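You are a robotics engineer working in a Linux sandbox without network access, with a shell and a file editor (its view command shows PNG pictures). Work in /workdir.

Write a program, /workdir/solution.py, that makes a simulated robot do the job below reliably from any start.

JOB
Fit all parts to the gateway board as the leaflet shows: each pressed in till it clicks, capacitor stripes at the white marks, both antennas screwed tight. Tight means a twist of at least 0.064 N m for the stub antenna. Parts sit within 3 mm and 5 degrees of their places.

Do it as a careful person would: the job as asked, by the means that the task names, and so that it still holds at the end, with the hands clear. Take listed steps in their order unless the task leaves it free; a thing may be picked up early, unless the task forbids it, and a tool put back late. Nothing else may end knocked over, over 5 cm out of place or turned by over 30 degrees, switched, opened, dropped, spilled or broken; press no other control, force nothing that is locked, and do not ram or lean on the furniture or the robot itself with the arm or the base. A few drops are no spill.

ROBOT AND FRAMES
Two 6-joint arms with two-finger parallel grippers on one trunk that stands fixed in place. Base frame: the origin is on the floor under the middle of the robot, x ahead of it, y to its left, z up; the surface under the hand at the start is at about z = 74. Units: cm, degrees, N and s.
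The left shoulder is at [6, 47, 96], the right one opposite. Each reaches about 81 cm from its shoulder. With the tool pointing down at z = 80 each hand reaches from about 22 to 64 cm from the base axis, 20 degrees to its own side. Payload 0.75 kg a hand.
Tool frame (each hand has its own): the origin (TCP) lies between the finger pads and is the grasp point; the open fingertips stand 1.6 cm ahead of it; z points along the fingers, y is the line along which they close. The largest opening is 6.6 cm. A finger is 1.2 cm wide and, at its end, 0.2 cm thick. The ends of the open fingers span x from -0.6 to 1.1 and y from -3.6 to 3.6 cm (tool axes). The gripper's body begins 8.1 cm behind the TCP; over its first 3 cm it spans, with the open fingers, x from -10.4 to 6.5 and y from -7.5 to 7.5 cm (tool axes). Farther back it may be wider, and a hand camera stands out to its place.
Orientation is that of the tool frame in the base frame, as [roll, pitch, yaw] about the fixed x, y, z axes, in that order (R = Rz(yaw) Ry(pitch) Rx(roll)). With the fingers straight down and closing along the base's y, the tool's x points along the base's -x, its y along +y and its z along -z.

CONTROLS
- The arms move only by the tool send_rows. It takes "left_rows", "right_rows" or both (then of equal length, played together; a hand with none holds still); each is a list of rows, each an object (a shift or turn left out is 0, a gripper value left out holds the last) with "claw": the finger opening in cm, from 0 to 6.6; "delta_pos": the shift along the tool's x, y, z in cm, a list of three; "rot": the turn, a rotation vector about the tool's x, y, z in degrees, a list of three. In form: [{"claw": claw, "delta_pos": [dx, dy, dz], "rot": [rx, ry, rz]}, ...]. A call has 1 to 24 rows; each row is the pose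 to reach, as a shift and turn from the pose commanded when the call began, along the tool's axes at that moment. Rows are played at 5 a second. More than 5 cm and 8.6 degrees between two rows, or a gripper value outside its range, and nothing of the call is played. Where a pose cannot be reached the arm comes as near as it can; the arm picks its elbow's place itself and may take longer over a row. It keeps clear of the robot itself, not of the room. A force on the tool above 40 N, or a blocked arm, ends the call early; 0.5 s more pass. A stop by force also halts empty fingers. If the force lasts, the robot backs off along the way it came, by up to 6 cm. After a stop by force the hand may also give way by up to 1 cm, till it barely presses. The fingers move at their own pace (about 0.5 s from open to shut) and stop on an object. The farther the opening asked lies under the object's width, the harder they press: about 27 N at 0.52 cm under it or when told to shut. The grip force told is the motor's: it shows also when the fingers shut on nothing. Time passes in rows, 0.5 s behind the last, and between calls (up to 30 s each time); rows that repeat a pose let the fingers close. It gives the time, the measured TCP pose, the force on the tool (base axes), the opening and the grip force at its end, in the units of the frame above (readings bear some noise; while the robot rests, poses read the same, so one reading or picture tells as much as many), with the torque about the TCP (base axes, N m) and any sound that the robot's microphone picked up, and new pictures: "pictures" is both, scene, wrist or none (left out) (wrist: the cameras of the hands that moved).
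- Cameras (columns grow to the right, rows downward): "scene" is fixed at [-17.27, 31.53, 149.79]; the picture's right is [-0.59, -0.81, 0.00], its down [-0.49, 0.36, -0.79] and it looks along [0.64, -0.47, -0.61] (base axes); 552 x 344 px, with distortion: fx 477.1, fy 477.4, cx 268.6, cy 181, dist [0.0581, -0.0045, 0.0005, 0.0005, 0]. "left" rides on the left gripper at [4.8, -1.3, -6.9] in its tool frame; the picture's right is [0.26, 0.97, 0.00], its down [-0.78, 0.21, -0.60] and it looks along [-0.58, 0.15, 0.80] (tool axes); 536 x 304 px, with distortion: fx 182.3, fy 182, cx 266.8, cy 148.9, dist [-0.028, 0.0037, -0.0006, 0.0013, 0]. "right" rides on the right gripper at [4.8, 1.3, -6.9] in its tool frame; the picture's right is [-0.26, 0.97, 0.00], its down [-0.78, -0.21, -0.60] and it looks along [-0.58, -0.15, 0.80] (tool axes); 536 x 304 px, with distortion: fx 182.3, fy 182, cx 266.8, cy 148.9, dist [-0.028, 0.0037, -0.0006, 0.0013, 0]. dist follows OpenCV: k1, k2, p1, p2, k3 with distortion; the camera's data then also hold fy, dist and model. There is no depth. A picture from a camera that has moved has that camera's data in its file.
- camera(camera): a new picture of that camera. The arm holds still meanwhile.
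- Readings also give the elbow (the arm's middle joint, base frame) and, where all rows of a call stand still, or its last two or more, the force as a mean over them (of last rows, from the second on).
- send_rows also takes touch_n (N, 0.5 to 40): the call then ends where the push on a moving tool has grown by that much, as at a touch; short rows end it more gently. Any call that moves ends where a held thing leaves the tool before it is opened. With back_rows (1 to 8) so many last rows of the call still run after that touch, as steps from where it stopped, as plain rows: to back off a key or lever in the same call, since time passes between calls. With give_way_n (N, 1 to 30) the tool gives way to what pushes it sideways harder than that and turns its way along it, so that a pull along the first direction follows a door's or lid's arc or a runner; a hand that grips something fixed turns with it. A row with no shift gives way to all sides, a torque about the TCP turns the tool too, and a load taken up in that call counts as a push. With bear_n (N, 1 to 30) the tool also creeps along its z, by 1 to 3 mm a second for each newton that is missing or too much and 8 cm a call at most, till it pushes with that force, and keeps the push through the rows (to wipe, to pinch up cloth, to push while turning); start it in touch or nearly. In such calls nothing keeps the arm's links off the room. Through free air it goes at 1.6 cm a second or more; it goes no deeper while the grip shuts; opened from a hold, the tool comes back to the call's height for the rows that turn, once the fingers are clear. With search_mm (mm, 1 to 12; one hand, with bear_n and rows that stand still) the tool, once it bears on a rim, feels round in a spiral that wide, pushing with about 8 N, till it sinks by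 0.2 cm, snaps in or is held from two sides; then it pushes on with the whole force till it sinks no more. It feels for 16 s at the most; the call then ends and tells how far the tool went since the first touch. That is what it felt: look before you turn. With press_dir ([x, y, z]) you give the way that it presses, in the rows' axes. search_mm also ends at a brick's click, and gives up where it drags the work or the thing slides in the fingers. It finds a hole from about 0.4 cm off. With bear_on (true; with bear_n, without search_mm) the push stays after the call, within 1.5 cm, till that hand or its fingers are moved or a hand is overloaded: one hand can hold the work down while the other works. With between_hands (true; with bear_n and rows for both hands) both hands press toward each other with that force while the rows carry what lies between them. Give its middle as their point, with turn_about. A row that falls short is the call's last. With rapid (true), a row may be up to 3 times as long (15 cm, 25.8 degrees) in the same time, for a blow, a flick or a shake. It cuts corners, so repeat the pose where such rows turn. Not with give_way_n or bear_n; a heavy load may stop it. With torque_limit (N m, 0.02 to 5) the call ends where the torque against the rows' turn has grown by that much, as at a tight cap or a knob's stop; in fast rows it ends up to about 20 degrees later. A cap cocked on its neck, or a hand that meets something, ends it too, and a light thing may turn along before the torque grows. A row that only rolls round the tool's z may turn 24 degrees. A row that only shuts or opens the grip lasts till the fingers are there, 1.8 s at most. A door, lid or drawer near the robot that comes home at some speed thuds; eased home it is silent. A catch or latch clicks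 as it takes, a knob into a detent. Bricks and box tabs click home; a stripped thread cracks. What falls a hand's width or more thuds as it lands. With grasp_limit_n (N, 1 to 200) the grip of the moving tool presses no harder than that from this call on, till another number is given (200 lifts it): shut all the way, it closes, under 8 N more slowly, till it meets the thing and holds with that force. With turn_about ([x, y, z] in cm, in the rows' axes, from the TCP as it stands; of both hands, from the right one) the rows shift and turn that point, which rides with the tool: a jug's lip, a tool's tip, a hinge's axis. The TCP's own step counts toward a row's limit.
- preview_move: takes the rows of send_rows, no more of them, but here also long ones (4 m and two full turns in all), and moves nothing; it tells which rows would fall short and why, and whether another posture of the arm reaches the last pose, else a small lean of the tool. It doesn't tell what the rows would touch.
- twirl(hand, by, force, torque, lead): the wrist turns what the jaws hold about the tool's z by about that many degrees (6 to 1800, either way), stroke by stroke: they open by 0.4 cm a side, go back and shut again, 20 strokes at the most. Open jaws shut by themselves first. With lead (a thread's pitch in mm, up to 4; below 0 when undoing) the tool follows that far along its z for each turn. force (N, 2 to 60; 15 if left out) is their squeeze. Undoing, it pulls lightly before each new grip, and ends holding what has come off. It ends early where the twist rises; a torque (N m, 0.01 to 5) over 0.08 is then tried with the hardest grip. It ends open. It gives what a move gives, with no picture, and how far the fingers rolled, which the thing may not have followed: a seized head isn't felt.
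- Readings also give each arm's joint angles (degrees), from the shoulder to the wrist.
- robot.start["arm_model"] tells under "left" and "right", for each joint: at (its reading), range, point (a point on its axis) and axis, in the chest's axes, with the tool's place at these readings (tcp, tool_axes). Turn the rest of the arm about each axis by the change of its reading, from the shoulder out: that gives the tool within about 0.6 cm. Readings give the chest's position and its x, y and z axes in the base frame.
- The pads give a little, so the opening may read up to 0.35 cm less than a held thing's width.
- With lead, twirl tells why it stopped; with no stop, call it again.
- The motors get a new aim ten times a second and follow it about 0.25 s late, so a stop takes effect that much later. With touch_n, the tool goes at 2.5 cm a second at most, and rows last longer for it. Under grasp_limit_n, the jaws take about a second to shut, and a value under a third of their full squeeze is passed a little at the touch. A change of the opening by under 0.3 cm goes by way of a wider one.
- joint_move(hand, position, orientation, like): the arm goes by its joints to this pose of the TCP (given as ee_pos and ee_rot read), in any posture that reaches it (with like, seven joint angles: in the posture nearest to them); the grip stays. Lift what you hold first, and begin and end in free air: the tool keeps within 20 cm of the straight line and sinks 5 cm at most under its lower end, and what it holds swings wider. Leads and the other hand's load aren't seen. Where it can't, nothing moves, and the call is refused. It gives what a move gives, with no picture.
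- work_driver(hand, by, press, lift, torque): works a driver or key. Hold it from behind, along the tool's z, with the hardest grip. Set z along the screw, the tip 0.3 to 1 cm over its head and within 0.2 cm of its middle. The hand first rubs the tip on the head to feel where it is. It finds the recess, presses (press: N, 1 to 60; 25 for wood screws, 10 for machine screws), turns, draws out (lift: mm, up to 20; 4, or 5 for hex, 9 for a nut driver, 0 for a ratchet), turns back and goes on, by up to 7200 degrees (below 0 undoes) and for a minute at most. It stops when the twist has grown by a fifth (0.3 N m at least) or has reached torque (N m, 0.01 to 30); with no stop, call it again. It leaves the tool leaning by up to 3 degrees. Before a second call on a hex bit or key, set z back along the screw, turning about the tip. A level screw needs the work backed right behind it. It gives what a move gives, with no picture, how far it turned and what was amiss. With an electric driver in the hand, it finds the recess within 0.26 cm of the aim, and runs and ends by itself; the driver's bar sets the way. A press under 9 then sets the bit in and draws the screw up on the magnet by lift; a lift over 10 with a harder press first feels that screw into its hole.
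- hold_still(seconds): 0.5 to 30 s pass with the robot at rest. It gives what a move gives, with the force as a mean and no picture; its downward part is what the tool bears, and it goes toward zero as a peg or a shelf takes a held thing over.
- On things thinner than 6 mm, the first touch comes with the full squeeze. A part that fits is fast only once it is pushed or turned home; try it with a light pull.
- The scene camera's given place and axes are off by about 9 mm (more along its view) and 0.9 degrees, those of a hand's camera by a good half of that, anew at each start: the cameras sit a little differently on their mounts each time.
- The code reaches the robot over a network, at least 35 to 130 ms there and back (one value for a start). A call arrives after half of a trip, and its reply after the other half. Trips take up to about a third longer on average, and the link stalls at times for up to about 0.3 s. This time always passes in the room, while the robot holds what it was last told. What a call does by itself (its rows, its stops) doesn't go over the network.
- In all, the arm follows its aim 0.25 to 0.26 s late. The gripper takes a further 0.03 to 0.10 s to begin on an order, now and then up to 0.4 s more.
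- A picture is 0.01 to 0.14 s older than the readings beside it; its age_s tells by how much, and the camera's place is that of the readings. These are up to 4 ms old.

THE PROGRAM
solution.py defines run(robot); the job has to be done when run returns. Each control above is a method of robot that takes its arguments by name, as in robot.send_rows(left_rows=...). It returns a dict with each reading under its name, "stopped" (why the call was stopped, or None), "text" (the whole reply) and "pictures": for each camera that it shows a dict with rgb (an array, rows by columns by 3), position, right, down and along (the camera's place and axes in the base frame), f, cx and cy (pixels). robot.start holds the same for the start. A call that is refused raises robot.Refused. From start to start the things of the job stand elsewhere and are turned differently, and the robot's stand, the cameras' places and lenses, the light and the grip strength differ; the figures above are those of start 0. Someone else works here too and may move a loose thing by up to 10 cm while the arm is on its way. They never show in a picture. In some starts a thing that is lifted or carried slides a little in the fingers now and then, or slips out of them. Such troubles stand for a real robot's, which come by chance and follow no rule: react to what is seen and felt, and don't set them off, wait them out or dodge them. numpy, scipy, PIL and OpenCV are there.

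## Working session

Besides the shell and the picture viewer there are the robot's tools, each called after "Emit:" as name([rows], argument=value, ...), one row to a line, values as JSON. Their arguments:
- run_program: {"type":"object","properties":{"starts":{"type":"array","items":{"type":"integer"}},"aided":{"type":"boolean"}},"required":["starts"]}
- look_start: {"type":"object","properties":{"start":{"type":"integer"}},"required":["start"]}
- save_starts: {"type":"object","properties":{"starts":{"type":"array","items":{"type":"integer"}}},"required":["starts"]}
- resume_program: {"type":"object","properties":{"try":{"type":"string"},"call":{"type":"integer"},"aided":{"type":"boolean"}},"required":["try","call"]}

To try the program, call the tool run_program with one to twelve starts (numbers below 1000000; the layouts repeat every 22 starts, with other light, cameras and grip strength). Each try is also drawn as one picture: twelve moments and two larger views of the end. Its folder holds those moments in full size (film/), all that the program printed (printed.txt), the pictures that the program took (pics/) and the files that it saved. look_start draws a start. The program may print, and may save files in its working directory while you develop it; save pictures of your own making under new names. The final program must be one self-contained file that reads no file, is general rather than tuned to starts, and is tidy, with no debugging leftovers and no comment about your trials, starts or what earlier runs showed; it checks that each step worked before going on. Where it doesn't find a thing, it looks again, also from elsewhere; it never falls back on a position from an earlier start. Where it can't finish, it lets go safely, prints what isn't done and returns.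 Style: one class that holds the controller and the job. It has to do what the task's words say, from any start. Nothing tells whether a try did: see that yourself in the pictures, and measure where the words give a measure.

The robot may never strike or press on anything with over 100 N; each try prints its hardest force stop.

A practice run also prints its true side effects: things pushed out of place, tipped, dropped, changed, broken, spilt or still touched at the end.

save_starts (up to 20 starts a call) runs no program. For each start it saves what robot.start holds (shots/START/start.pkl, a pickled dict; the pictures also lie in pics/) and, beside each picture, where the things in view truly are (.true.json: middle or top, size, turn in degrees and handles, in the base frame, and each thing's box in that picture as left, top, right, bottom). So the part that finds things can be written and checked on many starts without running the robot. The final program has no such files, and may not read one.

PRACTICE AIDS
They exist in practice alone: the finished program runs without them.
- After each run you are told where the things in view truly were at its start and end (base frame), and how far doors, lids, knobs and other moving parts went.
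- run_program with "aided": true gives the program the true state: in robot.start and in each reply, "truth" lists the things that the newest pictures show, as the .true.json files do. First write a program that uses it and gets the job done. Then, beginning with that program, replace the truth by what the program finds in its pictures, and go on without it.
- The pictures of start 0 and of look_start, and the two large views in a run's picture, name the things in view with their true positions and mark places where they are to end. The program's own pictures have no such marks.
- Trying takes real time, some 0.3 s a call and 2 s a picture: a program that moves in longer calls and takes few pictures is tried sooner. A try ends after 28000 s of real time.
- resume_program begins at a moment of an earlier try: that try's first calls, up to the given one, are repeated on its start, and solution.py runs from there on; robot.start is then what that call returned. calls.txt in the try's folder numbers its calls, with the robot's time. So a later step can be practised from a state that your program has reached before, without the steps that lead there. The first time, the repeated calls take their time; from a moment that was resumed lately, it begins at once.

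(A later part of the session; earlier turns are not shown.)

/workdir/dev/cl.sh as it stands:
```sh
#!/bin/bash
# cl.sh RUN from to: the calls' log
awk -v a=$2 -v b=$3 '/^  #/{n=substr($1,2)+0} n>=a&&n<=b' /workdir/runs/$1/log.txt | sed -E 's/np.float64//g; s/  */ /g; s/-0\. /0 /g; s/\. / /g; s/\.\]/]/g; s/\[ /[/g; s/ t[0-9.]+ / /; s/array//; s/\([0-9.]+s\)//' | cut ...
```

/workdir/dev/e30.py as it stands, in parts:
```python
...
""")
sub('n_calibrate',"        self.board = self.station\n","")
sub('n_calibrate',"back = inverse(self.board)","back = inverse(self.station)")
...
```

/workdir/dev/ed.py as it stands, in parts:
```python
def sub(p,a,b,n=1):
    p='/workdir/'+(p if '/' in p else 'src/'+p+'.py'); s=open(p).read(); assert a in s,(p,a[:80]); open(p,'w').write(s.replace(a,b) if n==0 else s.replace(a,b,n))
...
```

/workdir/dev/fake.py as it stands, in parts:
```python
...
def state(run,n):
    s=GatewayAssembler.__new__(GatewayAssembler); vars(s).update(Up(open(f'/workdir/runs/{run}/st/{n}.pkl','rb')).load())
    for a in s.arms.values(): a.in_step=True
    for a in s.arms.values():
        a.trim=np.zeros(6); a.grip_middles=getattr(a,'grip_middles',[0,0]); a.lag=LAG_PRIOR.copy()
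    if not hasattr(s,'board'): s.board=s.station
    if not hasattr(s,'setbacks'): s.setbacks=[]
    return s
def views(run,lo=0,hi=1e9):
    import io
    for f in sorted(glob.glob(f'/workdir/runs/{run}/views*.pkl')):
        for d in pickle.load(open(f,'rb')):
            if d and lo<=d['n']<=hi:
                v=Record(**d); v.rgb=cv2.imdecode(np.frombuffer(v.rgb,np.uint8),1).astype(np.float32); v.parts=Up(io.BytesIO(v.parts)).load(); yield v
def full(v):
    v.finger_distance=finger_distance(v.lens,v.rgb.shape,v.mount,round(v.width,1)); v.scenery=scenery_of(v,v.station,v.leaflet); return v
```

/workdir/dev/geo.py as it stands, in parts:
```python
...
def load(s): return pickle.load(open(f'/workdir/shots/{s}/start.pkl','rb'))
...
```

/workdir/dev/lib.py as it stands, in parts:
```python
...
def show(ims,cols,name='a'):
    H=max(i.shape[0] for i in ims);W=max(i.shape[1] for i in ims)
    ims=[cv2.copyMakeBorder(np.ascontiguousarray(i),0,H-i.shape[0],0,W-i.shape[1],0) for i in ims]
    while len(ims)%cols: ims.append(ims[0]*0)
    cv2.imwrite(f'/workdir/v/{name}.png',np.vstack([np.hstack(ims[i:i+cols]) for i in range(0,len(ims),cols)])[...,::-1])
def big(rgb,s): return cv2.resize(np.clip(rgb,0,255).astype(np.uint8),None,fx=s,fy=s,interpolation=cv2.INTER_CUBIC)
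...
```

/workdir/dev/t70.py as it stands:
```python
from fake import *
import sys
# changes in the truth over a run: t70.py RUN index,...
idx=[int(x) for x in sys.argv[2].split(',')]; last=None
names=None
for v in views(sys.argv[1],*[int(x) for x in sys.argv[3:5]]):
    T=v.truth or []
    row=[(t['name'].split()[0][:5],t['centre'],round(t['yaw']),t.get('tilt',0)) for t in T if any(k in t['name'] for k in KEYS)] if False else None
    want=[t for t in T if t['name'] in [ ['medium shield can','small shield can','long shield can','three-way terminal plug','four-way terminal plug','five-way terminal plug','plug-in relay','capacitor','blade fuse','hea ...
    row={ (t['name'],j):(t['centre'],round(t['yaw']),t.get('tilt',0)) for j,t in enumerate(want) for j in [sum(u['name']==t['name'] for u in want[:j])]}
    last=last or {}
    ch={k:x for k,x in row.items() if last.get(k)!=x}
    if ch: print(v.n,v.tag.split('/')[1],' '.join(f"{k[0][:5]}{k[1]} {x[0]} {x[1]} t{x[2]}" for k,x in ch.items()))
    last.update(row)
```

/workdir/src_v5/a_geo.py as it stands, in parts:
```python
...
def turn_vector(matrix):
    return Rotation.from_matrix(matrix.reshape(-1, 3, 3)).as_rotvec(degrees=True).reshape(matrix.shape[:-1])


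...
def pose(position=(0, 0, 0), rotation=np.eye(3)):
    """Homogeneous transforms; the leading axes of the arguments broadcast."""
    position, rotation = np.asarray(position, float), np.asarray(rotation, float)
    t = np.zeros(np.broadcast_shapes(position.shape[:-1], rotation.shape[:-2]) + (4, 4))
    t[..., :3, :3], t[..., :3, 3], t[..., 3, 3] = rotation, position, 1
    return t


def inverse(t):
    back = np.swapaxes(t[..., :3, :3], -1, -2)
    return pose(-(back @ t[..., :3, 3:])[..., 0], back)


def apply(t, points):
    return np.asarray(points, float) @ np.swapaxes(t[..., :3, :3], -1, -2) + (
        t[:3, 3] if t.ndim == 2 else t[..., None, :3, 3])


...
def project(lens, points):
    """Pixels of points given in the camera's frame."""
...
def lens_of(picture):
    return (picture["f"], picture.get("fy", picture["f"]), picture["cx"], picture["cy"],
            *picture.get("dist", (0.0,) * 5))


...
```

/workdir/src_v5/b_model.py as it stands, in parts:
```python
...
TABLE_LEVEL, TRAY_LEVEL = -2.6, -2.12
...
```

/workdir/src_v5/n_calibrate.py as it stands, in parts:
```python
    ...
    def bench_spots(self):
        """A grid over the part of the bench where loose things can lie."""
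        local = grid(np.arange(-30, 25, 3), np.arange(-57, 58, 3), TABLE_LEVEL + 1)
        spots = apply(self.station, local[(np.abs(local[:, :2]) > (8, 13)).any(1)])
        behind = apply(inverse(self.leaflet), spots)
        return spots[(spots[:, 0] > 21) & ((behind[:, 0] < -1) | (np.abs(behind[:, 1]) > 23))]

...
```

```bash
cd /workdir/dev; python t70.py 027_start13 0,3 0 1200; ./cl.sh 027_start13 120 141; ./cl.sh 027_start13 96 104; sed -n 1,40p fake.py; cat t55.py
```

```text
4 look_from mediu0 [47.0, 25.2, 74.6] -152 t0 three0 [60.8, -41.7, 74.9] -180 t51
132 pick mediu0 [47.0, 25.2, 77.6] -152 t0
133 go_over mediu0 [24.7, -1.3, 75.8] 71 t1
138 look_from mediu0 [24.8, -1.2, 74.6] 71 t0
493 pick three0 [60.9, -41.7, 77.9] -180 t51
496 go_over three0 [35.8, -28.1, 76.6] -49 t142
502 look_from three0 [36.5, -27.5, 74.7] -49 t90
514 pick three0 [36.4, -27.5, 77.6] -48 t90
517 go_over three0 [24.6, -1.3, 76.5] -109 t1
523 look_from mediu0 [24.9, -0.9, 74.6] 69 t0 three0 [19.1, 0.9, 74.7] -115 t90
 #120 travel/go_over l [-7.28 51.65 3.9 ] z [-0.17 -0.4 -0.9 ] F [0 1 -6] w 6.6 0.1 
 #121 travel/go_over l [-5.79 49.98 1.92] z [0.01 0 -1 ] F [1 -1 4] w 6.6 0.0 
 #122 rest/pick l [-5.86 50.04 1.85] z [0 0 -1] F [-1 0 -1] w 5.09 0.0 
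 #123 creep/pick l [-5.85 49.95 0.29] z [0 0 -1] F [-6 4 4] w 5.09 0.0 
 #124 creep/line_up l [-5.59 49.69 0.29] z [0.01 -0.01 -1 ] F [3 -2 -1] w 5.09 0.1 
 #125 creep/line_up l [-5.6 49.69 0.29] z [0.01 -0.01 -1 ] F [7 -4 -2] w 5.09 0.1 
 #126 creep/line_up l [-5.98 49.92 0.29] z [-0.01 0 -1 ] F [-4 2 -1] w 5.09 0.1 
 #127 creep/line_up l [-5.59 49.69 0.3 ] z [0.01 -0.01 -1 ] F [2 -2 -1] w 5.09 0.1 
 #128 creep/pick l [-5.59 49.72 -0.45] z [0.01 -0.01 -1 ] F [0 1 3] w 5.09 0.1 
 #129 creep/pick l [-5.85 49.82 -0.73] z [0 -0.01 -1 ] F [-5 3 2] w 5.09 0.1 
 #130 creep/line_up l [-5.67 49.74 -0.76] z [0.01 -0.01 -1 ] F [4 -2 -1] w 5.09 0.1 
 #131 rest/pick l [-5.71 49.76 -0.75] z [0.01 -0.01 -1 ] F [0 0 0] w 3.59 28.1 
 #132 lift/pick l* [-5.98 50.1 0.25] rv [-0.3 0.1 -61.8] F [2 -1 -6] w 3.59 28.4 
REFIT 1 [-0.03 0 0 0 -0.27 0 ] 
 #133 travel/go_over l* [-28.3 23.61 -1.45] rv [0.2 0 160.9] F [0 -2 3] w 3.59 28.2 
REFIT 1 [0 0 0 0 0 -0] 
 #134 creep/lay_down l* [-28.18 23.69 -2.56] rv [-0.1 -0.4 160.9] F [-3 8 4] w 3.59 28.6 
 #135 rest/let_go l [-28.64 23.9 -0.74] z [0 0.01 -1 ] F [0 3 -2] w 5.05 0.0 
 #136 lift/let_go l [-28.62 23.93 2.67] z [0 0.01 -1 ] F [-2 1 -7] w 5.05 0.0 
CHECKPOINT 136 medium can [25 -1.9 74.6] up[0 0 1] m0.91 cpu 52
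 #137 travel/look_from l [-27.69 24.58 3.02] z [0 -0.2 -0.98] F [5 -12 -5] w 5.05 0.0 
 #138 rest/look_from l [-27.64 24.44 3.04] z [0 -0.21 -0.98] F [4 -7 -1] w 6.6 0.2 
 #139 travel/look_from l [-27.48 22.21 11.49] z [-0.07 -0.01 -1 ] F [-5 17 -1] w 6.6 0.1 
 #140 travel/look_from l [-28.21 22.85 3.12] z [-0.11 0.18 -0.98] F [0 -3 2] w 6.6 0.0 
PERCEIVE antenna [50 -4.7 75.3] up[1 0 0.05] m0.68 
CHECKPOINT 140 orange radio card [35.5 -39 74.5] up[-1 0 -0.01] m0.76 cpu 54
 #141 travel/park l [-23.26 71.53 21.62] z [0.03 -0.07 -1 ] F [8 -2 3] w 6.6 0.0 
 #96 bear/feel_in r* [5.73 -5.18 0.27] rv [0.4 0.2 179.9] F [-2 -1 6] w 4.75 29.1 
FEEL_IN long can True off [-0.01 0.01 0.26 -0.2 0.36 -0.02] depth 0.60 
 #97 creep/press_home r* [5.79 -5.26 0.07] rv [-0.3 -0.5 -179.9] F [-3 -2 5] w 4.75 28.9 
 #98 bear/press_home r* [5.79 -5.25 -0.08] rv [-0.3 -0.1 -179.8] F [0 0 10] w 4.75 29.2 
 #99 bear/press_home r* [5.78 -5.24 -0.11] rv [-0.3 0.1 -179.5] F [3 3 15] w 4.75 28.8 
 #100 bear/press_home r* [5.78 -5.24 -0.13] rv [-0.5 0.3 -179.2] F [4 2 23] w 4.75 28.9 
 #101 bear/press_home r* [5.78 -5.25 -0.14] rv [-0.4 0.4 -178.9] F [3 2 26] w 4.75 29.1 heard: snap
 #102 bear/press_home r* [5.78 -5.24 -0.09] rv [-0.3 0.3 -178.7] F [-1 0 10] w 4.75 28.8 heard: pop
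PRESS_HOME long can False off [0.04 -0.05 -0.1 0.12 0.28 1.34] 
 #103 rest/stands_in r* [5.77 -5.23 -0.07] rv [-0.3 0.1 -178.5] F [-2 0 -1] w 4.75 28.9 
REFIT 1 [0 0 0 0 0 -0] 
STANDS_IN True 
 #104 let_go/insert r [4.97 -5.16 1.52] z [0.5 0.02 -0.86] F [2 1 -2] w 6.28 0.2 
from lib import *
class Up(pickle.Unpickler):
    def persistent_load(s,n): return [k for k in MODELS if k.name==n][0]
def state(run,n):
    s=GatewayAssembler.__new__(GatewayAssembler); vars(s).update(Up(open(f'/workdir/runs/{run}/st/{n}.pkl','rb')).load())
    for a in s.arms.values(): a.in_step=True
    for a in s.arms.values():
        a.trim=np.zeros(6); a.grip_middles=getattr(a,'grip_middles',[0,0]); a.lag=LAG_PRIOR.copy()
    if not hasattr(s,'board'): s.board=s.station
    if not hasattr(s,'setbacks'): s.setbacks=[]
    return s
def views(run,lo=0,hi=1e9):
    import io
    for f in sorted(glob.glob(f'/workdir/runs/{run}/views*.pkl')):
        for d in pickle.load(open(f,'rb')):
            if d and lo<=d['n']<=hi:
                v=Record(**d); v.rgb=cv2.imdecode(np.frombuffer(v.rgb,np.uint8),1).astype(np.float32); v.parts=Up(io.BytesIO(v.parts)).load(); yield v
def full(v):
    v.finger_distance=finger_distance(v.lens,v.rgb.shape,v.mount,round(v.width,1)); v.scenery=scenery_of(v,v.station,v.leaflet); return v
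from fake import *
import sys
run=sys.argv[1]; ns=[int(x) for x in sys.argv[2].split(',')]; ims=[]
for v in views(run):
    if v.n in ns:
        im=big(v.rgb[10:250,130:450],2); cv2.putText(im,f'{v.n} {v.tag[:30]}',(4,16),0,.55,(255,255,0),2); ims.append(im)
show(ims,3)
```

```bash
cd /workdir/dev; cat > t110.py <<'E'
from fake import *
import sys
run=sys.argv[1]; ns=[int(x) for x in sys.argv[2].split(',')]; ims=[]
for v in views(run):
    if v.n in ns:
        full(v); im=v.rgb.copy(); cv2.putText(im,f'{v.n} {v.tag[:30]}',(4,16),0,.5,(255,255,0),1); ims.append(im)
        sc=np.array([(0,0,0),(255,0,0),(0,255,0),(0,0,255),(255,255,0),(255,0,255),(0,255,255),(255,255,255)])[v.scenery.astype(int)%8]
        ims.append(0.6*v.rgb+0.4*sc)
show(ims,2)
E
python t110.py 027_start13 138,140; grep -n "def scenery_of" -A32 ../src/*.py | cut -d- -f3- | cut -c1-170; grep -n "def blobs_in" -A40 ../src/d_fit.py | cut -c1-170;  grep -n "def belies" -A16 ../src/d_fit.py | cut -c1-170
```

```text
../src/d_fit.py:369:def scenery_of(view, station, leaflet):
    """For each pixel, the materials that the fixed things there can look like."""
    rays, eye = coarse_rays(view), view.camera[:3, 3]
    depth = (TABLE_HEIGHT - eye[2]) / np.minimum(rays[..., 2], -1e-3)
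    away = (np.abs(apply(inverse(station), eye + rays * depth[..., None])[..., :2] - (9.5, 0)) > (37, 64)).any(-1)
    away |= nearest_entry([(PLINTH, np.eye(4)), (LEAFLET, leaflet), (LEAFLET_MARGIN, leaflet)], eye, rays) < depth
    trays = meets(view, rays, TRAYS, station)
    in_sight = trays & (view.finger_distance[::4, ::4] > 5)
    white = materials_in(view.rgb[::4, ::4] * view.gains)[..., PLAIN.index("white")]
    washed_out = white[in_sight].sum() > 0.2 * in_sight.sum()
    light, board = tones(view.rgb * view.gains)[..., 2], meets(view, rays, [BOARD], station)
    bare = board & (view.finger_distance[::4, ::4] > 5)
    dull = light < (np.median(light[::4, ::4][bare]) + 30 if bare.any() else np.inf)
    return material_bits(view, [(board, ["green"])]) * dull | material_bits(view, [
        (away, PLAIN[2:]), (trays & washed_out, ["white"]), (meets(view, rays, [HEADERS], station), ["green"]),
        (meets(view, rays, CARRIER, station), ["black", "white", "gold"])])


def board_scenery(view, station):
    """The same in more detail for a search on the board, beside which nothing counts."""
    rays = coarse_rays(view)
    dark = meets(view, rays, FIXTURES + CHIPS, station) | ~meets(view, rays, [BOARD], station)
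    return view.scenery & 1 << MATERIALS.index("green") | material_bits(view, [
        (~meets(view, rays, [BOARD_SPACE], station), PLAIN), (dark, ["black"])])


def laid(kind, place, floor):
    """The nearest pose in which a part rests flat on the floor."""
    ups = kind.rests[:, 2, :3] @ place[:3, :3].T
    up = ups[ups[:, 2].argmax()]
    if kind.name == "capacitor" and abs(place[2, 2]) < 0.7:
        up = unit(EZ - place[2, 2] * place[:3, 2])
    elif kind.name == "capacitor" and place[2, 2] > 0:
44:def blobs_in(view, parts, scenery, floor):
45-    """Areas in the parts' colours that neither the scenery nor the known parts explain."""
46-    chances = materials_in(view.rgb * view.gains)
47-    free = (view.finger_distance > 4) & ~covered_by(view, parts, 0.3)
48-    eye, found = view.camera[:3, 3], []
49-    for colours in FAMILIES:
50-        numbers = [PLAIN.index(colour) for colour in colours]
51-        mask = (chances[..., numbers].sum(2) > 0.6) & free & (scenery >> numbers[0] & 1 == 0)
52-        count, labels, stats, centres = cv2.connectedComponentsWithStats(
53-            cv2.morphologyEx(mask.astype(np.uint8), cv2.MORPH_OPEN, np.ones((3, 3))))
54-        for label in range(1, count):
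55-            line = sight_lines(view.lens, centres[label])[0]
56-            ray = view.camera[:3, :3] @ unit(line)
57-            distance = (floor + 1.2 - eye[2]) / min(ray[2], -0.01)
58-            area = stats[label, 4] * (distance / view.lens[0]) ** 2 / np.linalg.norm(line) ** 3
59-            if 0 < distance < 48 and slant(ray) < 80 and 0.5 < area < 60:
60-                mine = cv2.GaussianBlur((labels == label).astype(np.float32), (0, 0), view.lens[0] / distance)
61-                ray = view.camera[:3, :3] @ unit(sight_lines(view.lens, cv2.minMaxLoc(mine)[3])[0])
62-                found.append(Record(colours=colours, eye=eye, ray=ray, point=eye + distance * ray, area=area, view=view,
63-                                    worth=stats[label, 4] / distance))
64-    return found
65-
66-
67-def patch_of(view, middle, radius, others=(), screens=(), doubts=PLAIN):
68-    """The piece of a view round a point, with each pixel's evidence for each material; None if it is out of sight."""
69-    local = apply(inverse(view.camera), middle)
70-    if local[2] < 2 or np.abs(local[:2]).max() > 2 * local[2]:
71-        return None
72-    half = 1.1 * radius * view.lens[0] * np.linalg.norm(local) / local[2] ** 2 + 4
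73-    u0, v0 = np.maximum(project(view.lens, local) - half, 0).astype(int)
74-    u1, v1 = np.maximum(project(view.lens, local) + half, 0).astype(int)
75-    rgb = view.rgb[v0:v1, u0:u1].astype(np.float32) * view.gains
76-    if min(rgb.shape[:2]) < 10:
77-        return None
78-    lens, scale = (*view.lens[:2], view.lens[2] - u0, view.lens[3] - v0, *view.lens[4:]), view.lens[0] / np.linalg.norm(local)
79-    v, u = np.mgrid[0:rgb.shape[0], 0:rgb.shape[1]]
80-    rays = sight_lines(lens, np.stack([u, v], -1)).reshape(*u.shape, 3)
81-    free = (view.finger_distance > 1.5)[v0:v1, u0:u1] & ~covered_by(view, others, 0.05)[v0:v1, u0:u1]
82-    free &= nearest_entry(screens, view.camera[:3, 3], rays @ view.camera[:3, :3].T) > local[2] - 1
83-    free[[0, -1]], free[:, [0, -1]] = False, False
84-    chances, tone = materials_in(rgb), tones(rgb).astype(np.float32)
208:def belies(kind, place, patch, proof=0.3):
209-    """Whether a patch shows neither the colours nor the edges of a part at this pose; glare can wash out the colours."""
210-    score, most = fine_score(kind, place, [patch])
211-    if most < 0.4 * kind.area or score > -0.15 * most:
212-        return False
213-    place = fit_edges(kind, place, [patch], np.diag(1 / np.square([0.12, 0.12, 0.08, 1, 1, 2])), reaches=(3, 2))
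214-    score, most = fine_score(kind, place, [patch])
215-    return score < (proof - 2 * edge_support(kind, place, [patch])) * most
216-
217-
218-def sits_still(part, before, now):
219-    """Whether a held part shows the same edges, at the same pixels, in two views of its hand's camera."""
220-    def slopes(view):
221-        soft = cv2.GaussianBlur(np.log(view.rgb + 12), (0, 0), 0.8)
222-        both = np.dstack([cv2.Sobel(soft, cv2.CV_32F, 1 - k, k) for k in (0, 1)])[mask]
223-        return both / np.sqrt(np.square(both).sum(1, keepdims=True) + 0.09)
224-[ WARN:0@5.330] global loadsave.cpp:1063 imwrite_ Unsupported depth image for selected encoder is fallbacked to CV_8U.
```

View /workdir/v/a.png

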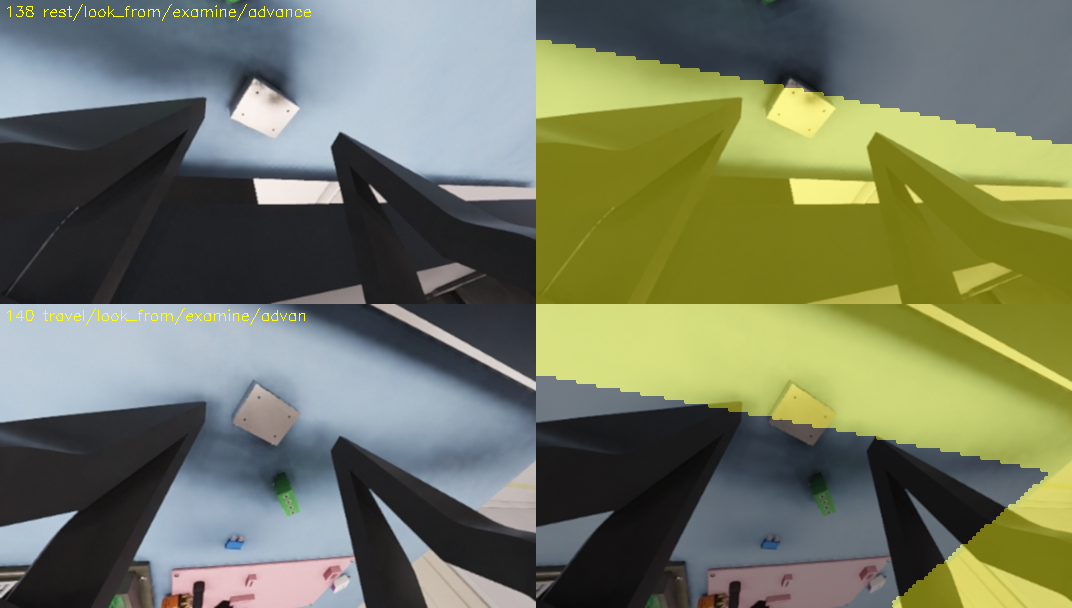

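```bash
cd /workdir/dev; cat > t111.py <<'E'
from fake import *
import sys,json
ims=[]
for run in sys.argv[1:]:
    n=sorted(int(os.path.basename(f)[:-4]) for f in glob.glob(f'/workdir/runs/{run}/st/*.pkl'))[0]
    s=state(run,n)
    f=sorted(glob.glob(f'/workdir/runs/{run}/pics/*scene.png'))[-1]
    im=cv2.imread(f)[...,::-1].astype(np.float32).copy(); d=json.load(open(f[:-3]+'json'))
    d=d.get('camera',d) if isinstance(d.get('camera'),dict) else d
    cam=pose(d['position'],np.c_[d['right'],d['down'],d['along']]); lens=lens_of(d)
    pts=[(-27.5,y,TABLE_LEVEL) for y in range(-64,65,2)]+[(x,y,TABLE_LEVEL) for x in range(-27,47,2) for y in (-64,64)]
    L=apply(inverse(cam)@s.station,np.array(pts,float))
    for p in project(lens,L[L[:,2]>5]): cv2.circle(im,(int(p[0]),int(p[1])),1,(255,0,0),-1)
    print(run,s.station[:3,3],turn_vector(s.station[:3,:3]))
    ims.append(im)
show(ims,2)
E
python t111.py 027_start13 027_start14 027_start15 027_start16 027_start1 027_start3; grep -n "PLINTH\|^COLUMNS\|^LEAFLET" ../src/b_model.py
```

```text
027_start13 [ 52.822 -25.978  76.6  ] [ 0.     0.    -0.757]
027_start14 [ 48.256 -10.249  76.6  ] [ 0.     0.    -0.216]
027_start15 [ 48.265 -19.939  76.6  ] [0.  0.  0.1]
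027_start16 [ 48.506 -10.087  76.6  ] [ 0.    0.   -0.26]
027_start1 [ 47.954 -30.071  76.6  ] [0.    0.    0.104]
027_start3 [ 47.838 -20.227  76.6  ] [ 0.     0.    -0.391]
93:PLINTH = block((-20, 18.5), 160, (0, 85))
94:COLUMNS = [rod(15, (85, 100), at=shoulder[:2], sides=12) for shoulder in SHOULDER.values()]
244:LEAFLET = solid([(x, y, z) for x, z in ((0, 0), (15.4, 25.2), (22, 0)) for y in (-21.05, 21.05)])
245:LEAFLET_MARGIN = solid([(x, y, z) for x, z in ((-0.3, 0), (15, 25.2), (23, 0)) for y in (-22.5, 22.5)])[ WARN:0@2.105] global loadsave.cpp:1063 imwrite_ Unsupported depth image for selected encoder is fallbacked to CV_8U.
```

View /workdir/v/a.png

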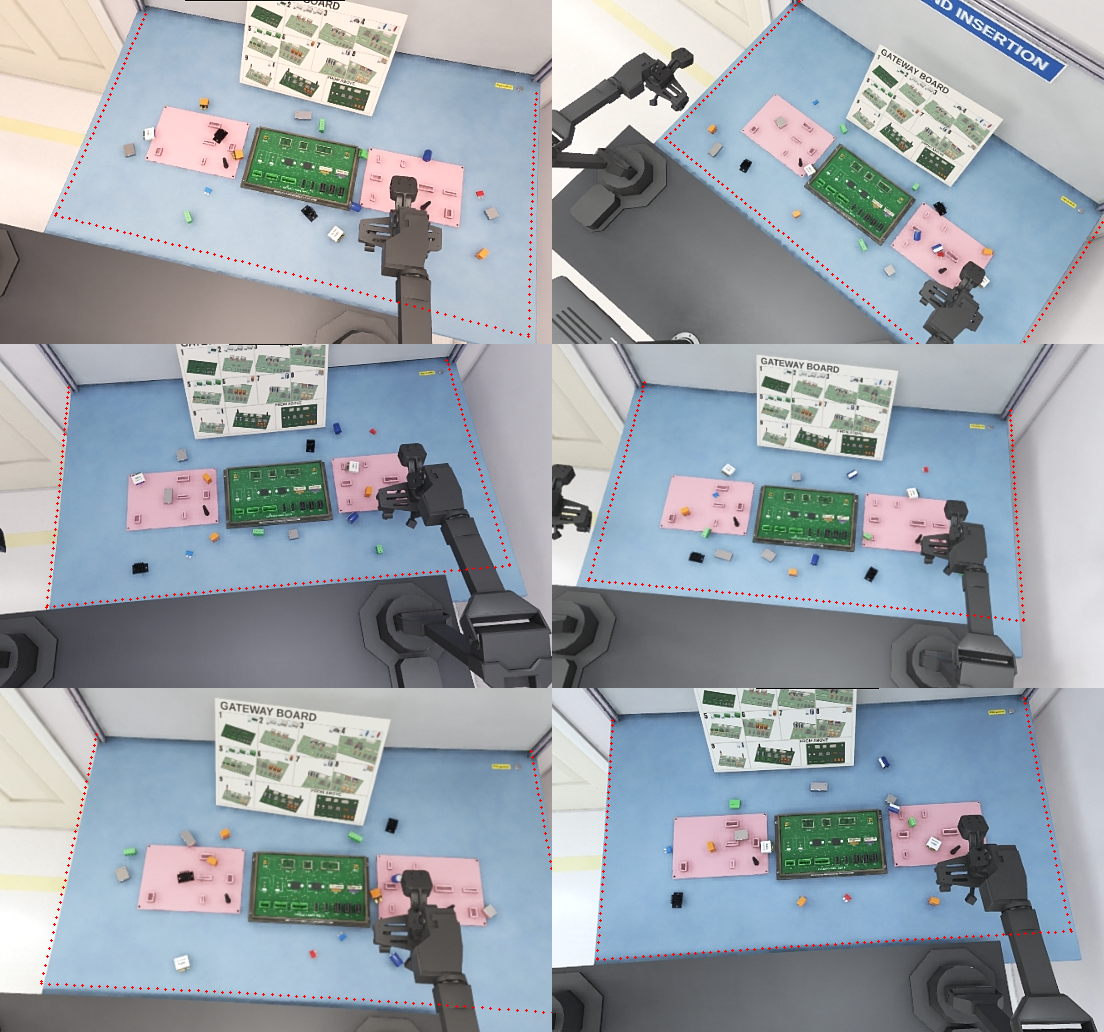

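```bash
cd /workdir/dev; python - <<'E'
from ed import *
sub('d_fit','''    away = (np.abs(apply(inverse(station), eye + rays * depth[..., None])[..., :2] - (9.5, 0)) > (37, 64)).any(-1)
''','''    ground = eye + rays * depth[..., None]
    away = (np.abs(apply(inverse(station), ground)[..., :2]) > (46.5, 64)).any(-1) | (ground[..., 0] < 19)
''')
sub('n_calibrate','np.arange(-30, 25, 3)','np.arange(-36, 25, 3)')
E
cat ed.py; grep -v '^  #' ../runs/027_start16/log.txt | cut -c1-250 | awk '/small can/{f=1} f' | sed -n 14,110p; python t70.py 027_start16 1 0 450
```

```text
def sub(p,a,b,n=1):
    p='/workdir/'+(p if '/' in p else 'src/'+p+'.py'); s=open(p).read(); assert a in s,(p,a[:80]); open(p,'w').write(s.replace(a,b) if n==0 else s.replace(a,b,n))
def method(p,name,new):
    import re
    p='/workdir/src/'+p+'.py'; s=open(p).read(); m=re.search(r'^( *)def '+name+r'\(',s,re.M); ind=m.group(1)
    e=re.search(r'\n\n+(?= {0,%d}\S)'%len(ind),s[m.start():]); end=m.start()+e.start() if e else len(s.rstrip('\n'))
    open(p,'w').write(s[:m.start()]+new.strip('\n')+s[end:] if new.strip() else s[:m.start()]+s[end:].lstrip('\n'))
PERCEIVE small can [ 67.7 -14.1  74.5] up[-0.  0.  1.] m1.09 (0.9s)
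SEARCH (False,) (1.2s)
CHECKPOINT 134 small can [ 67.7 -14.1  74.5] up[-0.  0.  1.] m1.09 t340 cpu 63
PERCEIVE small can [ 67.7 -14.1  74.6] up[-0. -0.  1.] m1.28 ex (2.3s)
CHECKPOINT 136 small can [ 67.7 -14.1  74.6] up[-0. -0.  1.] m1.28 ex t347 cpu 65
PLAN small can [ 67.7 -14.1  74.6] up[-0. -0.  1.] m1.28 ex -> right SH2 more0 slant 40>40 w2.70+1.4 tip[0.36 0.   0.6 ] y[0. 1. 0.] camup -0.6>-0.6 (0.1s)
REFIT 1 [-0.03 -0.   -0.06 -0.   -0.15  0.  ] 
REFIT 1 [-0.  0. -0.  0. -0. -0.] 
REFIT 1 [-0.  0.  0. -0.  0.  0.] 
SIGHT_SOCKET seat [ 5.76  0.7  -0.02] fix [ 0.01 -0.09 -0.02] part-seat [ 0.11  0.08  1.08  0.07 -0.17  0.16] (1.0s)
FEEL_IN small can False off [ 0.04  0.02  0.43 -0.75 -0.26  0.9 ] depth 0.60 (0.0s)
FEEL_IN small can False off [-0.15  0.01  0.43 -0.39 -0.17  0.62] depth 0.60 (0.0s)
FEEL_IN small can False off [ 0.19 -0.03  0.43 -0.98 -0.33  0.62] depth 0.60 (0.0s)
FEEL_IN small can False off [ 0.04  0.25  0.42 -0.95 -0.49  2.09] depth 0.60 (0.0s)
FEEL_IN small can False off [ 0.07 -0.13  0.4  -0.66 -0.85  0.49] depth 0.60 (0.0s)
TROUBLE the small can has shifted in the fingers
REFIT 1 [-0.  0.  0.  0. -0.  0.] 
CHECKPOINT 195 small can [ 32.6 -23.   74.6] up[0. 0. 1.] m1.28 t431 cpu 68
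PERCEIVE small can [ 32.6 -23.1  74.5] up[-0. -0.  1.] m1.27 ex (2.2s)
CHECKPOINT 198 small can [ 32.6 -23.1  74.5] up[-0. -0.  1.] m1.27 ex t440 cpu 70
PLAN small can [ 32.6 -23.1  74.5] up[-0. -0.  1.] m1.27 ex -> right SH2 more0 slant 20>20 w2.70+1.4 tip[ 0.24 -0.    0.48] y[-0. -1.  0.] camup 0.3>0.3 (0.2s)
REFIT 1 [-0.03  0.    0.04  0.    0.06  0.  ] 
REFIT 1 [ 0.  0. -0.  0.  0. -0.] 
REFIT 1 [ 0.  0.  0. -0.  0.  0.] 
SIGHT_SOCKET seat [ 5.71  0.72 -0.02] fix [-0.04 -0.07 -0.02] part-seat [ 0.02  0.11  1.06  0.24  0.23 -0.02] (0.7s)
FEEL_IN small can False off [ 0.09  0.    0.37 -0.56 -0.66  0.82] depth 0.60 (0.1s)
FEEL_IN small can False off [-0.02 -0.    0.38 -0.83 -0.22  0.25] depth 0.60 (0.0s)
FEEL_IN small can False off [-0.14  0.05  0.36 -0.49 -0.54  0.15] depth 0.60 (0.0s)
FEEL_IN small can False off [ 0.28  0.02  0.36 -0.35 -0.36  0.52] depth 0.60 (0.1s)
FEEL_IN small can False off [ 0.02 -0.25  0.36 -0.44 -0.05  0.17] depth 0.60 (0.1s)
FEEL_IN small can False off [-0.    0.23  0.36 -0.43 -0.16  0.8 ] depth 0.60 (0.1s)
FEEL_IN small can False off [ 0.19 -0.25  0.36 -0.42  0.26 -0.09] depth 0.60 (0.1s)
FEEL_IN small can False off [-0.28 -0.07  0.34 -0.43  0.13  0.67] depth 0.60 (0.1s)
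TROUBLE the small can does not go into SH2
REFIT 1 [ 0.  0. -0.  0.  0.  0.] 
CHECKPOINT 288 small can [ 32.6 -23.   74.6] up[-0. -0.  1.] m1.27 t566 cpu 73
PERCEIVE small can [ 32.6 -23.   74.4] up[-0.01  0.01  1.  ] m1.25 ex (0.9s)
CHECKPOINT 291 small can [ 32.6 -23.   74.4] up[-0.01  0.01  1.  ] m1.25 ex t574 cpu 74
PLAN small can [ 32.6 -23.   74.4] up[-0.01  0.01  1.  ] m1.25 ex -> right SH2 more0 slant 30>30 w2.70+1.4 tip[-0.   -0.24  0.72] y[-1.  0.  0.] camup 0.5>0.5 (0.2s)
REFIT 1 [-0.01 -0.   -0.01  0.   -0.02  0.  ] 
REFIT 1 [ 0.  0. -0.  0. -0. -0.] 
REFIT 1 [ 0.  0.  0.  0. -0.  0.] 
SIGHT_SOCKET seat [ 5.78  0.74 -0.02] fix [ 0.03 -0.05 -0.02] part-seat [-0.03  0.02  1.08 -0.32 -0.01  0.  ] (0.6s)
FEEL_IN small can False off [ 0.01  0.1   0.34  0.41  0.85 -1.26] depth 0.60 (0.0s)
FEEL_IN small can False off [ 0.   -0.05  0.35  0.82  0.78 -0.57] depth 0.60 (0.0s)
FEEL_IN small can False off [-0.06  0.22  0.32  2.25  1.19 -0.81] depth 0.60 (0.1s)
FEEL_IN small can False off [ 0.03 -0.12  0.31  1.22  0.93 -1.1 ] depth 0.60 (0.0s)
FEEL_IN small can True off [ 0.21  0.2   0.29  2.6   1.59 -0.83] depth 0.60 (0.0s)
PRESS_HOME small can False off [ 0.31  0.4   0.27  5.51  2.62 -3.89] (0.1s)
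REFIT 1 [ 0.  0.  0. -0.  0. -0.] 
STANDS_IN False (0.1s)
FEEL_IN small can True off [-0.3   0.01  0.27  0.6   0.61 -0.19] depth 0.60 (0.0s)
PRESS_HOME small can False off [-0.32  0.17  0.23  2.57  1.79 -2.61] (0.1s)
REFIT 1 [ 0.  0.  0. -0.  0.  0.] 
STANDS_IN False (0.2s)
FEEL_IN small can True off [ 0.06 -0.25  0.25  0.83  0.66  0.07] depth 0.60 (0.0s)
PRESS_HOME small can False off [ 0.1  -0.19  0.24  3.54  2.08 -2.14] (0.1s)
REFIT 1 [0. 0. 0. 0. 0. 0.] 
STANDS_IN True (0.1s)
PRESS_TOP ('small can', np.True_, []) (0.4s)
CHECKPOINT 401 heat sink [32.4 22.  74.8] up[-0.   -0.01  1.  ] m0.75 t709 cpu 77
PERCEIVE heat sink [32.4 21.8 75. ] up[0. 0. 1.] m0.84 ex (1.0s)
CHECKPOINT 405 heat sink [32.4 21.8 75. ] up[0. 0. 1.] m0.84 ex t723 cpu 78
PLAN heat sink [32.4 21.8 75. ] up[0. 0. 1.] m0.84 ex -> left None more1 slant 0>0 w2.60+1.4 tip[0.   0.   0.76] y[-1.  0.  0.] camup -0.0>0.0 (3.4s)
REFIT 1 [-0.1   0.01 -0.01  0.   -0.16 -0.  ] 
REFIT 1 [ 0.  0.  0. -0. -0.  0.] 
CHECKPOINT 420 heat sink [29.6 -0.6 75. ] up[ 0. -0.  1.] m0.84 t755 cpu 82
PERCEIVE heat sink [29.6 -0.6 75. ] up[-0.   -0.01  1.  ] m0.81 ex (2.8s)
CHECKPOINT 423 heat sink [29.6 -0.6 75. ] up[-0.   -0.01  1.  ] m0.81 ex t762 cpu 85
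PLAN heat sink [29.6 -0.6 75. ] up[-0.   -0.01  1.  ] m0.81 ex -> right U1 more0 slant 10>10 w2.60+1.4 tip[0.   0.12 1.  ] y[ 1. -0.  0.] camup 0.2>0.2 (0.2s)
REFIT 1 [-0.01  0.   -0.04 -0.    0.12 -0.  ] 
REFIT 1 [-0. -0.  0. -0.  0.  0.] 
REFIT 1 [ 0.  0. -0. -0.  0.  0.] 
SIGHT_SOCKET seat [-0.01  3.77  0.05] fix [-0.01 -0.03 -0.02] part-seat [ 0.07  0.    1.45  0.16 -0.15  0.12] (0.7s)
FEEL_IN heat sink True off [-0.01 -0.04  0.15  0.18  0.53 -0.23] depth 0.93 (0.0s)
PRESS_HOME heat sink True off [-0.01 -0.03  0.14  0.27  0.42 -0.26] (0.0s)
CHECKPOINT 443 heat sink [ 32.1 -31.2  75. ] up[-0.  0.  1.] m0.62 t797 cpu 86
PERCEIVE heat sink [ 32.2 -31.3  74.9] up[-0. -0.  1.] m1.07 ex (1.5s)
CHECKPOINT 446 heat sink [ 32.2 -31.3  74.9] up[-0. -0.  1.] m1.07 ex t806 cpu 88
PLAN heat sink [ 32.2 -31.3  74.9] up[-0. -0.  1.] m1.07 ex -> right U2 more0 slant 0>0 w2.60+1.4 tip[0.   0.   0.76] y[-1.  0.  0.] camup 0.0>0.0 (0.2s)
REFIT 1 [-0.01  0.    0.03 -0.    0.09 -0.  ] 
REFIT 1 [-0.  0. -0. -0. -0. -0.] 
REFIT 1 [-0.  0. -0. -0. -0.  0.] 
SIGHT_SOCKET seat [-0.02 -1.63  0.04] fix [-0.02 -0.03 -0.03] part-seat [ 0.06  0.09  1.42 -0.01 -0.12 -0.05] (1.0s)
FEEL_IN heat sink True off [-0.08 -0.09  0.25 -0.5   0.3  -0.01] depth 0.93 (0.0s)
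PRESS_HOME heat sink True off [-0.01 -0.09  0.02 -0.22 -0.03  0.06] (0.0s)
CHECKPOINT 466 red fuse [ 69.6 -47.3  74.2] up[0.   1.   0.06] m1.37 t842 cpu 90
PERCEIVE red fuse [ 69.6 -47.3  74.2] up[-0.    1.    0.06] m1.31 ex (1.0s)
CHECKPOINT 469 red fuse [ 69.6 -47.3  74.2] up[-0.    1.    0.06] m1.31 ex t852 cpu 91
PLAN red fuse [ 69.6 -47.3  74.2] up[-0.    1.    0.06] m1.31 ex NONE (0.6s)
PLAN_SNATCH red fuse [ 69.6 -47.3  74.2] up[-0.    1.    0.06] m1.31 ex right cost 9.8 slant 13 y[ 0.14 -0.06  0.99] w1.2 o2.9 (0.3s)
REFIT 1 [-0.59 -0.    0.18  0.02 -1.96 -0.03] 
REFIT 1 [-0.  0. -0.  0. -0. -0.] 
CHECKPOINT 486 red fuse [ 34.2 -32.4  74.2] up[-0.    1.    0.05] m1.31 t881 cpu 93
PERCEIVE red fuse [ 33.9 -32.4  74.1] up[0.   1.   0.05] m0.59 ex (1.0s)
CHECKPOINT 489 red fuse [ 33.9 -32.4  74.1] up[0.   1.   0.05] m0.59 ex t891 cpu 94
PLAN red fuse [ 33.9 -32.4  74.1] up[0.   1.   0.05] m0.59 ex -> right None more1 slant 3>3 w1.85+1.4 tip[0.   0.   1.27] y[-1.  0.  0.] camup 0.1>0.1 (2.6s)
4 look_from small0 [62.1, -5.2, 74.6] -168 t0
114 pick small0 [62.2, -5.4, 77.9] -160 t3
128 look_from small0 [67.2, -13.9, 74.6] -70 t180
146 pick small0 [67.2, -13.8, 77.7] -71 t180
147 go_over small0 [53.5, -8.8, 79.0] -89 t180
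148 sight_socket small0 [53.7, -9.2, 78.3] -90 t179
154 insert small0 [53.7, -9.1, 78.1] -89 t179
163 insert small0 [53.4, -9.2, 78.2] -90 t179
171 insert small0 [53.9, -9.1, 78.4] -89 t179
179 insert small0 [53.7, -9.0, 78.2] -88 t180
188 insert small0 [53.9, -9.0, 78.4] -89 t178
192 go_over small0 [32.3, -23.1, 75.9] 30 t179
197 look_from small0 [32.2, -23.1, 74.6] 30 t180
206 pick small0 [32.2, -23.1, 77.5] 30 t180
208 go_over small0 [53.9, -9.3, 79.3] -90 t179
209 sight_socket small0 [53.7, -9.2, 78.4] -90 t180
218 insert small0 [54.1, -9.1, 78.5] -89 t179
226 insert small0 [53.8, -9.2, 78.1] -90 t179
234 insert small0 [53.6, -9.2, 78.2] -90 t180
244 insert small0 [54.1, -9.2, 78.4] -90 t179
254 insert small0 [53.7, -9.4, 78.4] -90 t179
262 insert small0 [53.9, -8.8, 78.2] -89 t179
271 insert small0 [54.0, -9.4, 78.5] -90 t180
281 insert small0 [53.4, -9.5, 78.0] -89 t180
285 go_over small0 [32.1, -23.0, 75.9] 30 t180
299 pick small0 [32.2, -23.0, 77.5] 30 t180
300 go_over small0 [53.7, -9.0, 79.2] 0 t179
301 sight_socket small0 [53.7, -9.2, 78.4] 0 t179
309 insert small0 [54.0, -9.1, 78.1] -1 t179
319 insert small0 [54.1, -9.2, 78.5] 0 t179
331 insert small0 [54.2, -9.0, 78.5] -1 t179
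339 insert small0 [54.0, -9.3, 78.2] -1 t180
353 stands_in small0 [54.1, -8.9, 77.7] -4 t178
355 insert small0 [54.4, -8.8, 78.4] -4 t179
369 stands_in small0 [53.4, -9.1, 77.7] -2 t179
371 insert small0 [53.7, -8.9, 78.7] -2 t179
386 stands_in small0 [53.9, -9.5, 77.7] -2 t178
391 go_over small0 [53.9, -9.4, 77.7] -2 t180
404 look_from small0 [53.1, -9.6, 77.7] -1 t180
```

```bash
cd /workdir/dev; python - <<'E'
import glob,json,collections
c=collections.defaultdict(list)
for f in sorted(glob.glob('/workdir/shots/*/pics/*scene.true.json')):
    d=json.load(open(f)); L=d if isinstance(d,list) else d.get('things',d)
    for t in L:
        if isinstance(t,dict): c[t['name']].append(t.get('tilt',0))
for k,v in c.items(): print(k,sorted(collections.Counter((int(x)+10)//20*20 for x in v).items()))
E
cat > t112.py <<'E'
from fake import *
import sys
ims=[]
for spec in sys.argv[2:]:
    run,ns=spec.split(':'); ns=[int(x) for x in ns.split(',')]
    for v in views(run,min(ns),max(ns)):
        if v.n in ns:
            t=[t for t in v.truth if sys.argv[1] in t['name']]
            if not t: continue
            c=np.array(t[0]['centre']); u,w=project(v.lens,apply(inverse(v.camera),c)).astype(int)
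            im=np.pad(v.rgb,((60,60),(60,60),(0,0)))[w+10:w+110,u+10:u+110]
            if im.shape[:2]!=(100,100): continue
            im=big(im,3); cv2.putText(im,f'{v.n} t{t[0].get("tilt",0)}',(4,16),0,.55,(255,255,0),2); ims.append(im)
show(ims,5)
E
python t112.py "small shield" 027_start16:135,136,138,146,147,196,197,198,289,290,291,110,111,112,114 027_start13:53,54 027_start14:85,86,87
```

```text
medium shield can [(0, 19), (20, 1)]
small shield can [(0, 18), (20, 2)]
long shield can [(0, 19), (20, 1)]
heat sink [(0, 39), (20, 1)]
blade fuse [(80, 37), (100, 1), (120, 2)]
three-way terminal plug [(0, 19), (60, 1)]
four-way terminal plug [(0, 18), (20, 1), (100, 1)]
five-way terminal plug [(0, 18), (20, 1), (100, 1)]
plug-in relay [(0, 54), (100, 6)]
capacitor [(0, 2), (20, 3), (40, 1), (60, 1), (100, 33)]
radio card [(80, 5), (100, 15)]
```

View /workdir/v/a.png

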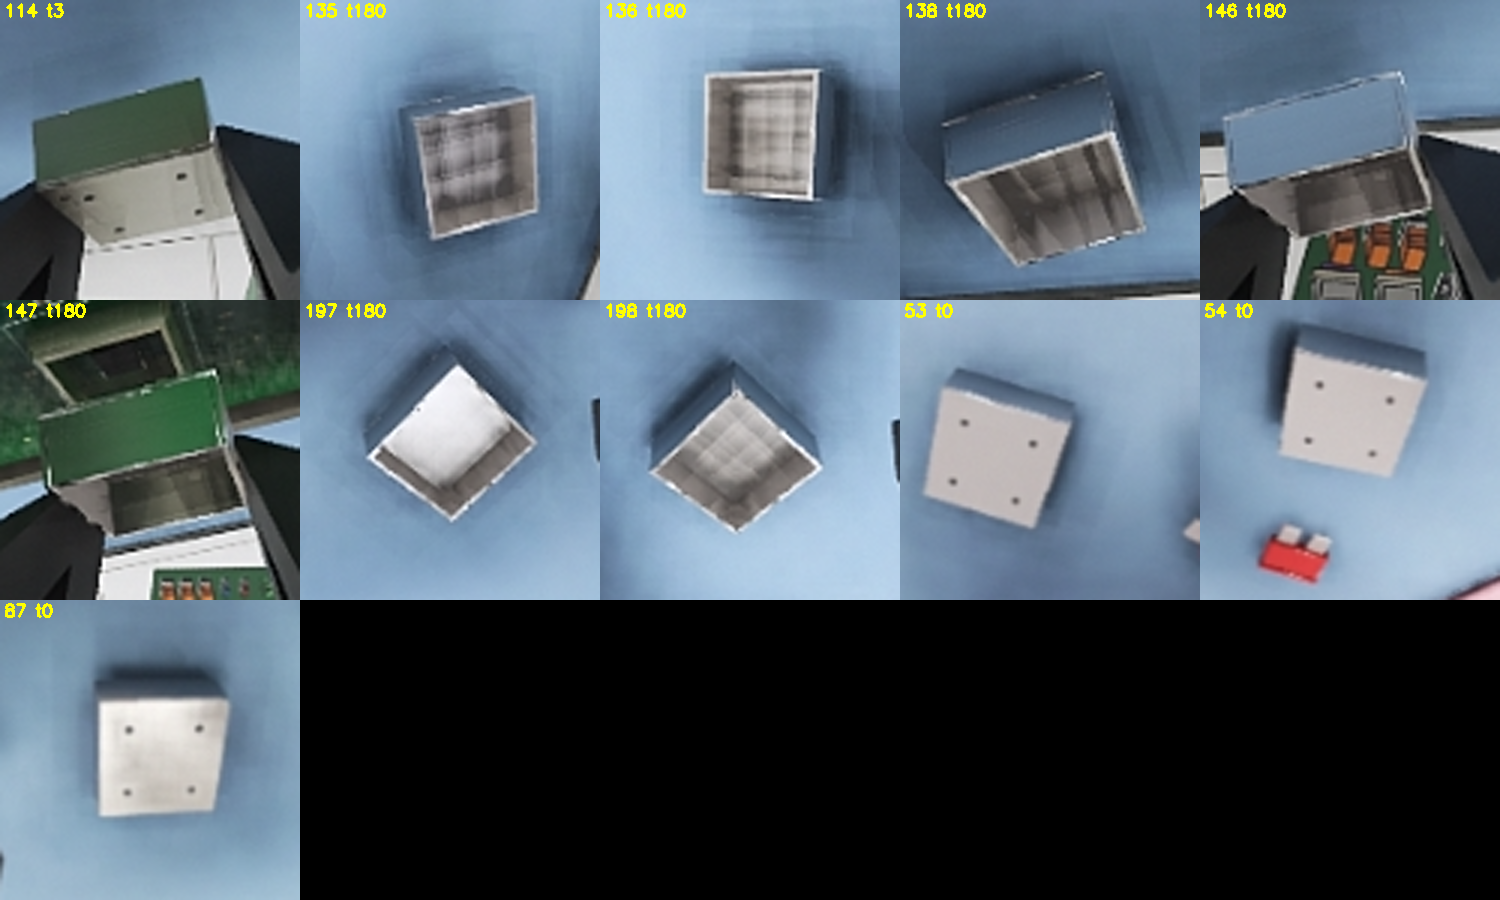

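```bash
cd /workdir/runs; grep -c "lost its part" 0[12]*/log.txt | grep -v ":0"; echo; for r in 02[3-7]*; do grep -B3 "lost its part" $r/log.txt | cut -c1-200 | sed "s/^/$r /"; done | tail -60; grep -l -i "slip" 02*/printed.txt | head; ls 026_start1; 
```

```text
021_start12/log.txt:1
021_start2/log.txt:1
026_start11/log.txt:1
027_start11/log.txt:1
027_start13/log.txt:1

026_start11   #523 t1137.0 lift/pick r* [  3.17 -16.67   1.32] rv [ -6.8  89.9 -14. ] F [ 5.  2. -5.] w 2.01 27.4  
026_start11 REFIT 1 [-0.14 -0.   -0.06  2.92 -0.12 -0.76] 0.8486332245491441
026_start11   #524 t1139.6 travel/go_over r* [  1.27 -15.01  10.32] rv [ 12.1  88.9 -44. ] F [-14.  -4.  -0.] w 1.21 0.1  stopped in row 9 (right hand): the held thing left the tool; the commanded pose is now the
026_start11 TROUBLE the right hand lost its part
027_start11   #1126 t2390.7 lift/recover l* [-14.56  25.94  15.88] rv [-17.7  10.9  28.4] F [ 1. -2. -5.] w 1.05 33.1  
027_start11   #1127 t2391.6 travel/go_over l* [-14.47  25.8   16.03] rv [-18.5  11.   28.7] F [-1.  2. -1.] w 1.05 0.1  heard: thud
027_start11   #1128 t2392.7 swing/travel l* [-14.8   22.72  17.04] rv [-24.1  15.   26.6] F [ 4. -6. -2.] w 0.0 25.8  stopped (left hand): the held thing left the tool; the commanded pose is now the measured one
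027_start11 TROUBLE the left hand lost its part
027_start13   #996 t2798.2 lift/pick l* [-0.03 27.39  1.73] rv [ 71.1 -62.9 -49.2] F [ 16. -19.  -5.] w 2.3 32.0  
027_start13 REFIT 1 [-0.09  0.   -0.03 -0.08  0.02  0.03] 
027_start13   #997 t2800.8 travel/go_over l* [-8.41 42.09  4.42] rv [ 83.  -24.2 -20.3] F [-8.  8.  2.] w 0.0 23.6  stopped in row 9 (left hand): the held thing left the tool; the commanded pose is now the measur
027_start13 TROUBLE the left hand lost its part
calls.pkl
calls.txt
film
film.png
log.txt
pics
printed.txt
solution.py
st
views00.pkl
views01.pkl
views02.pkl
views03.pkl
views04.pkl
views05.pkl
```

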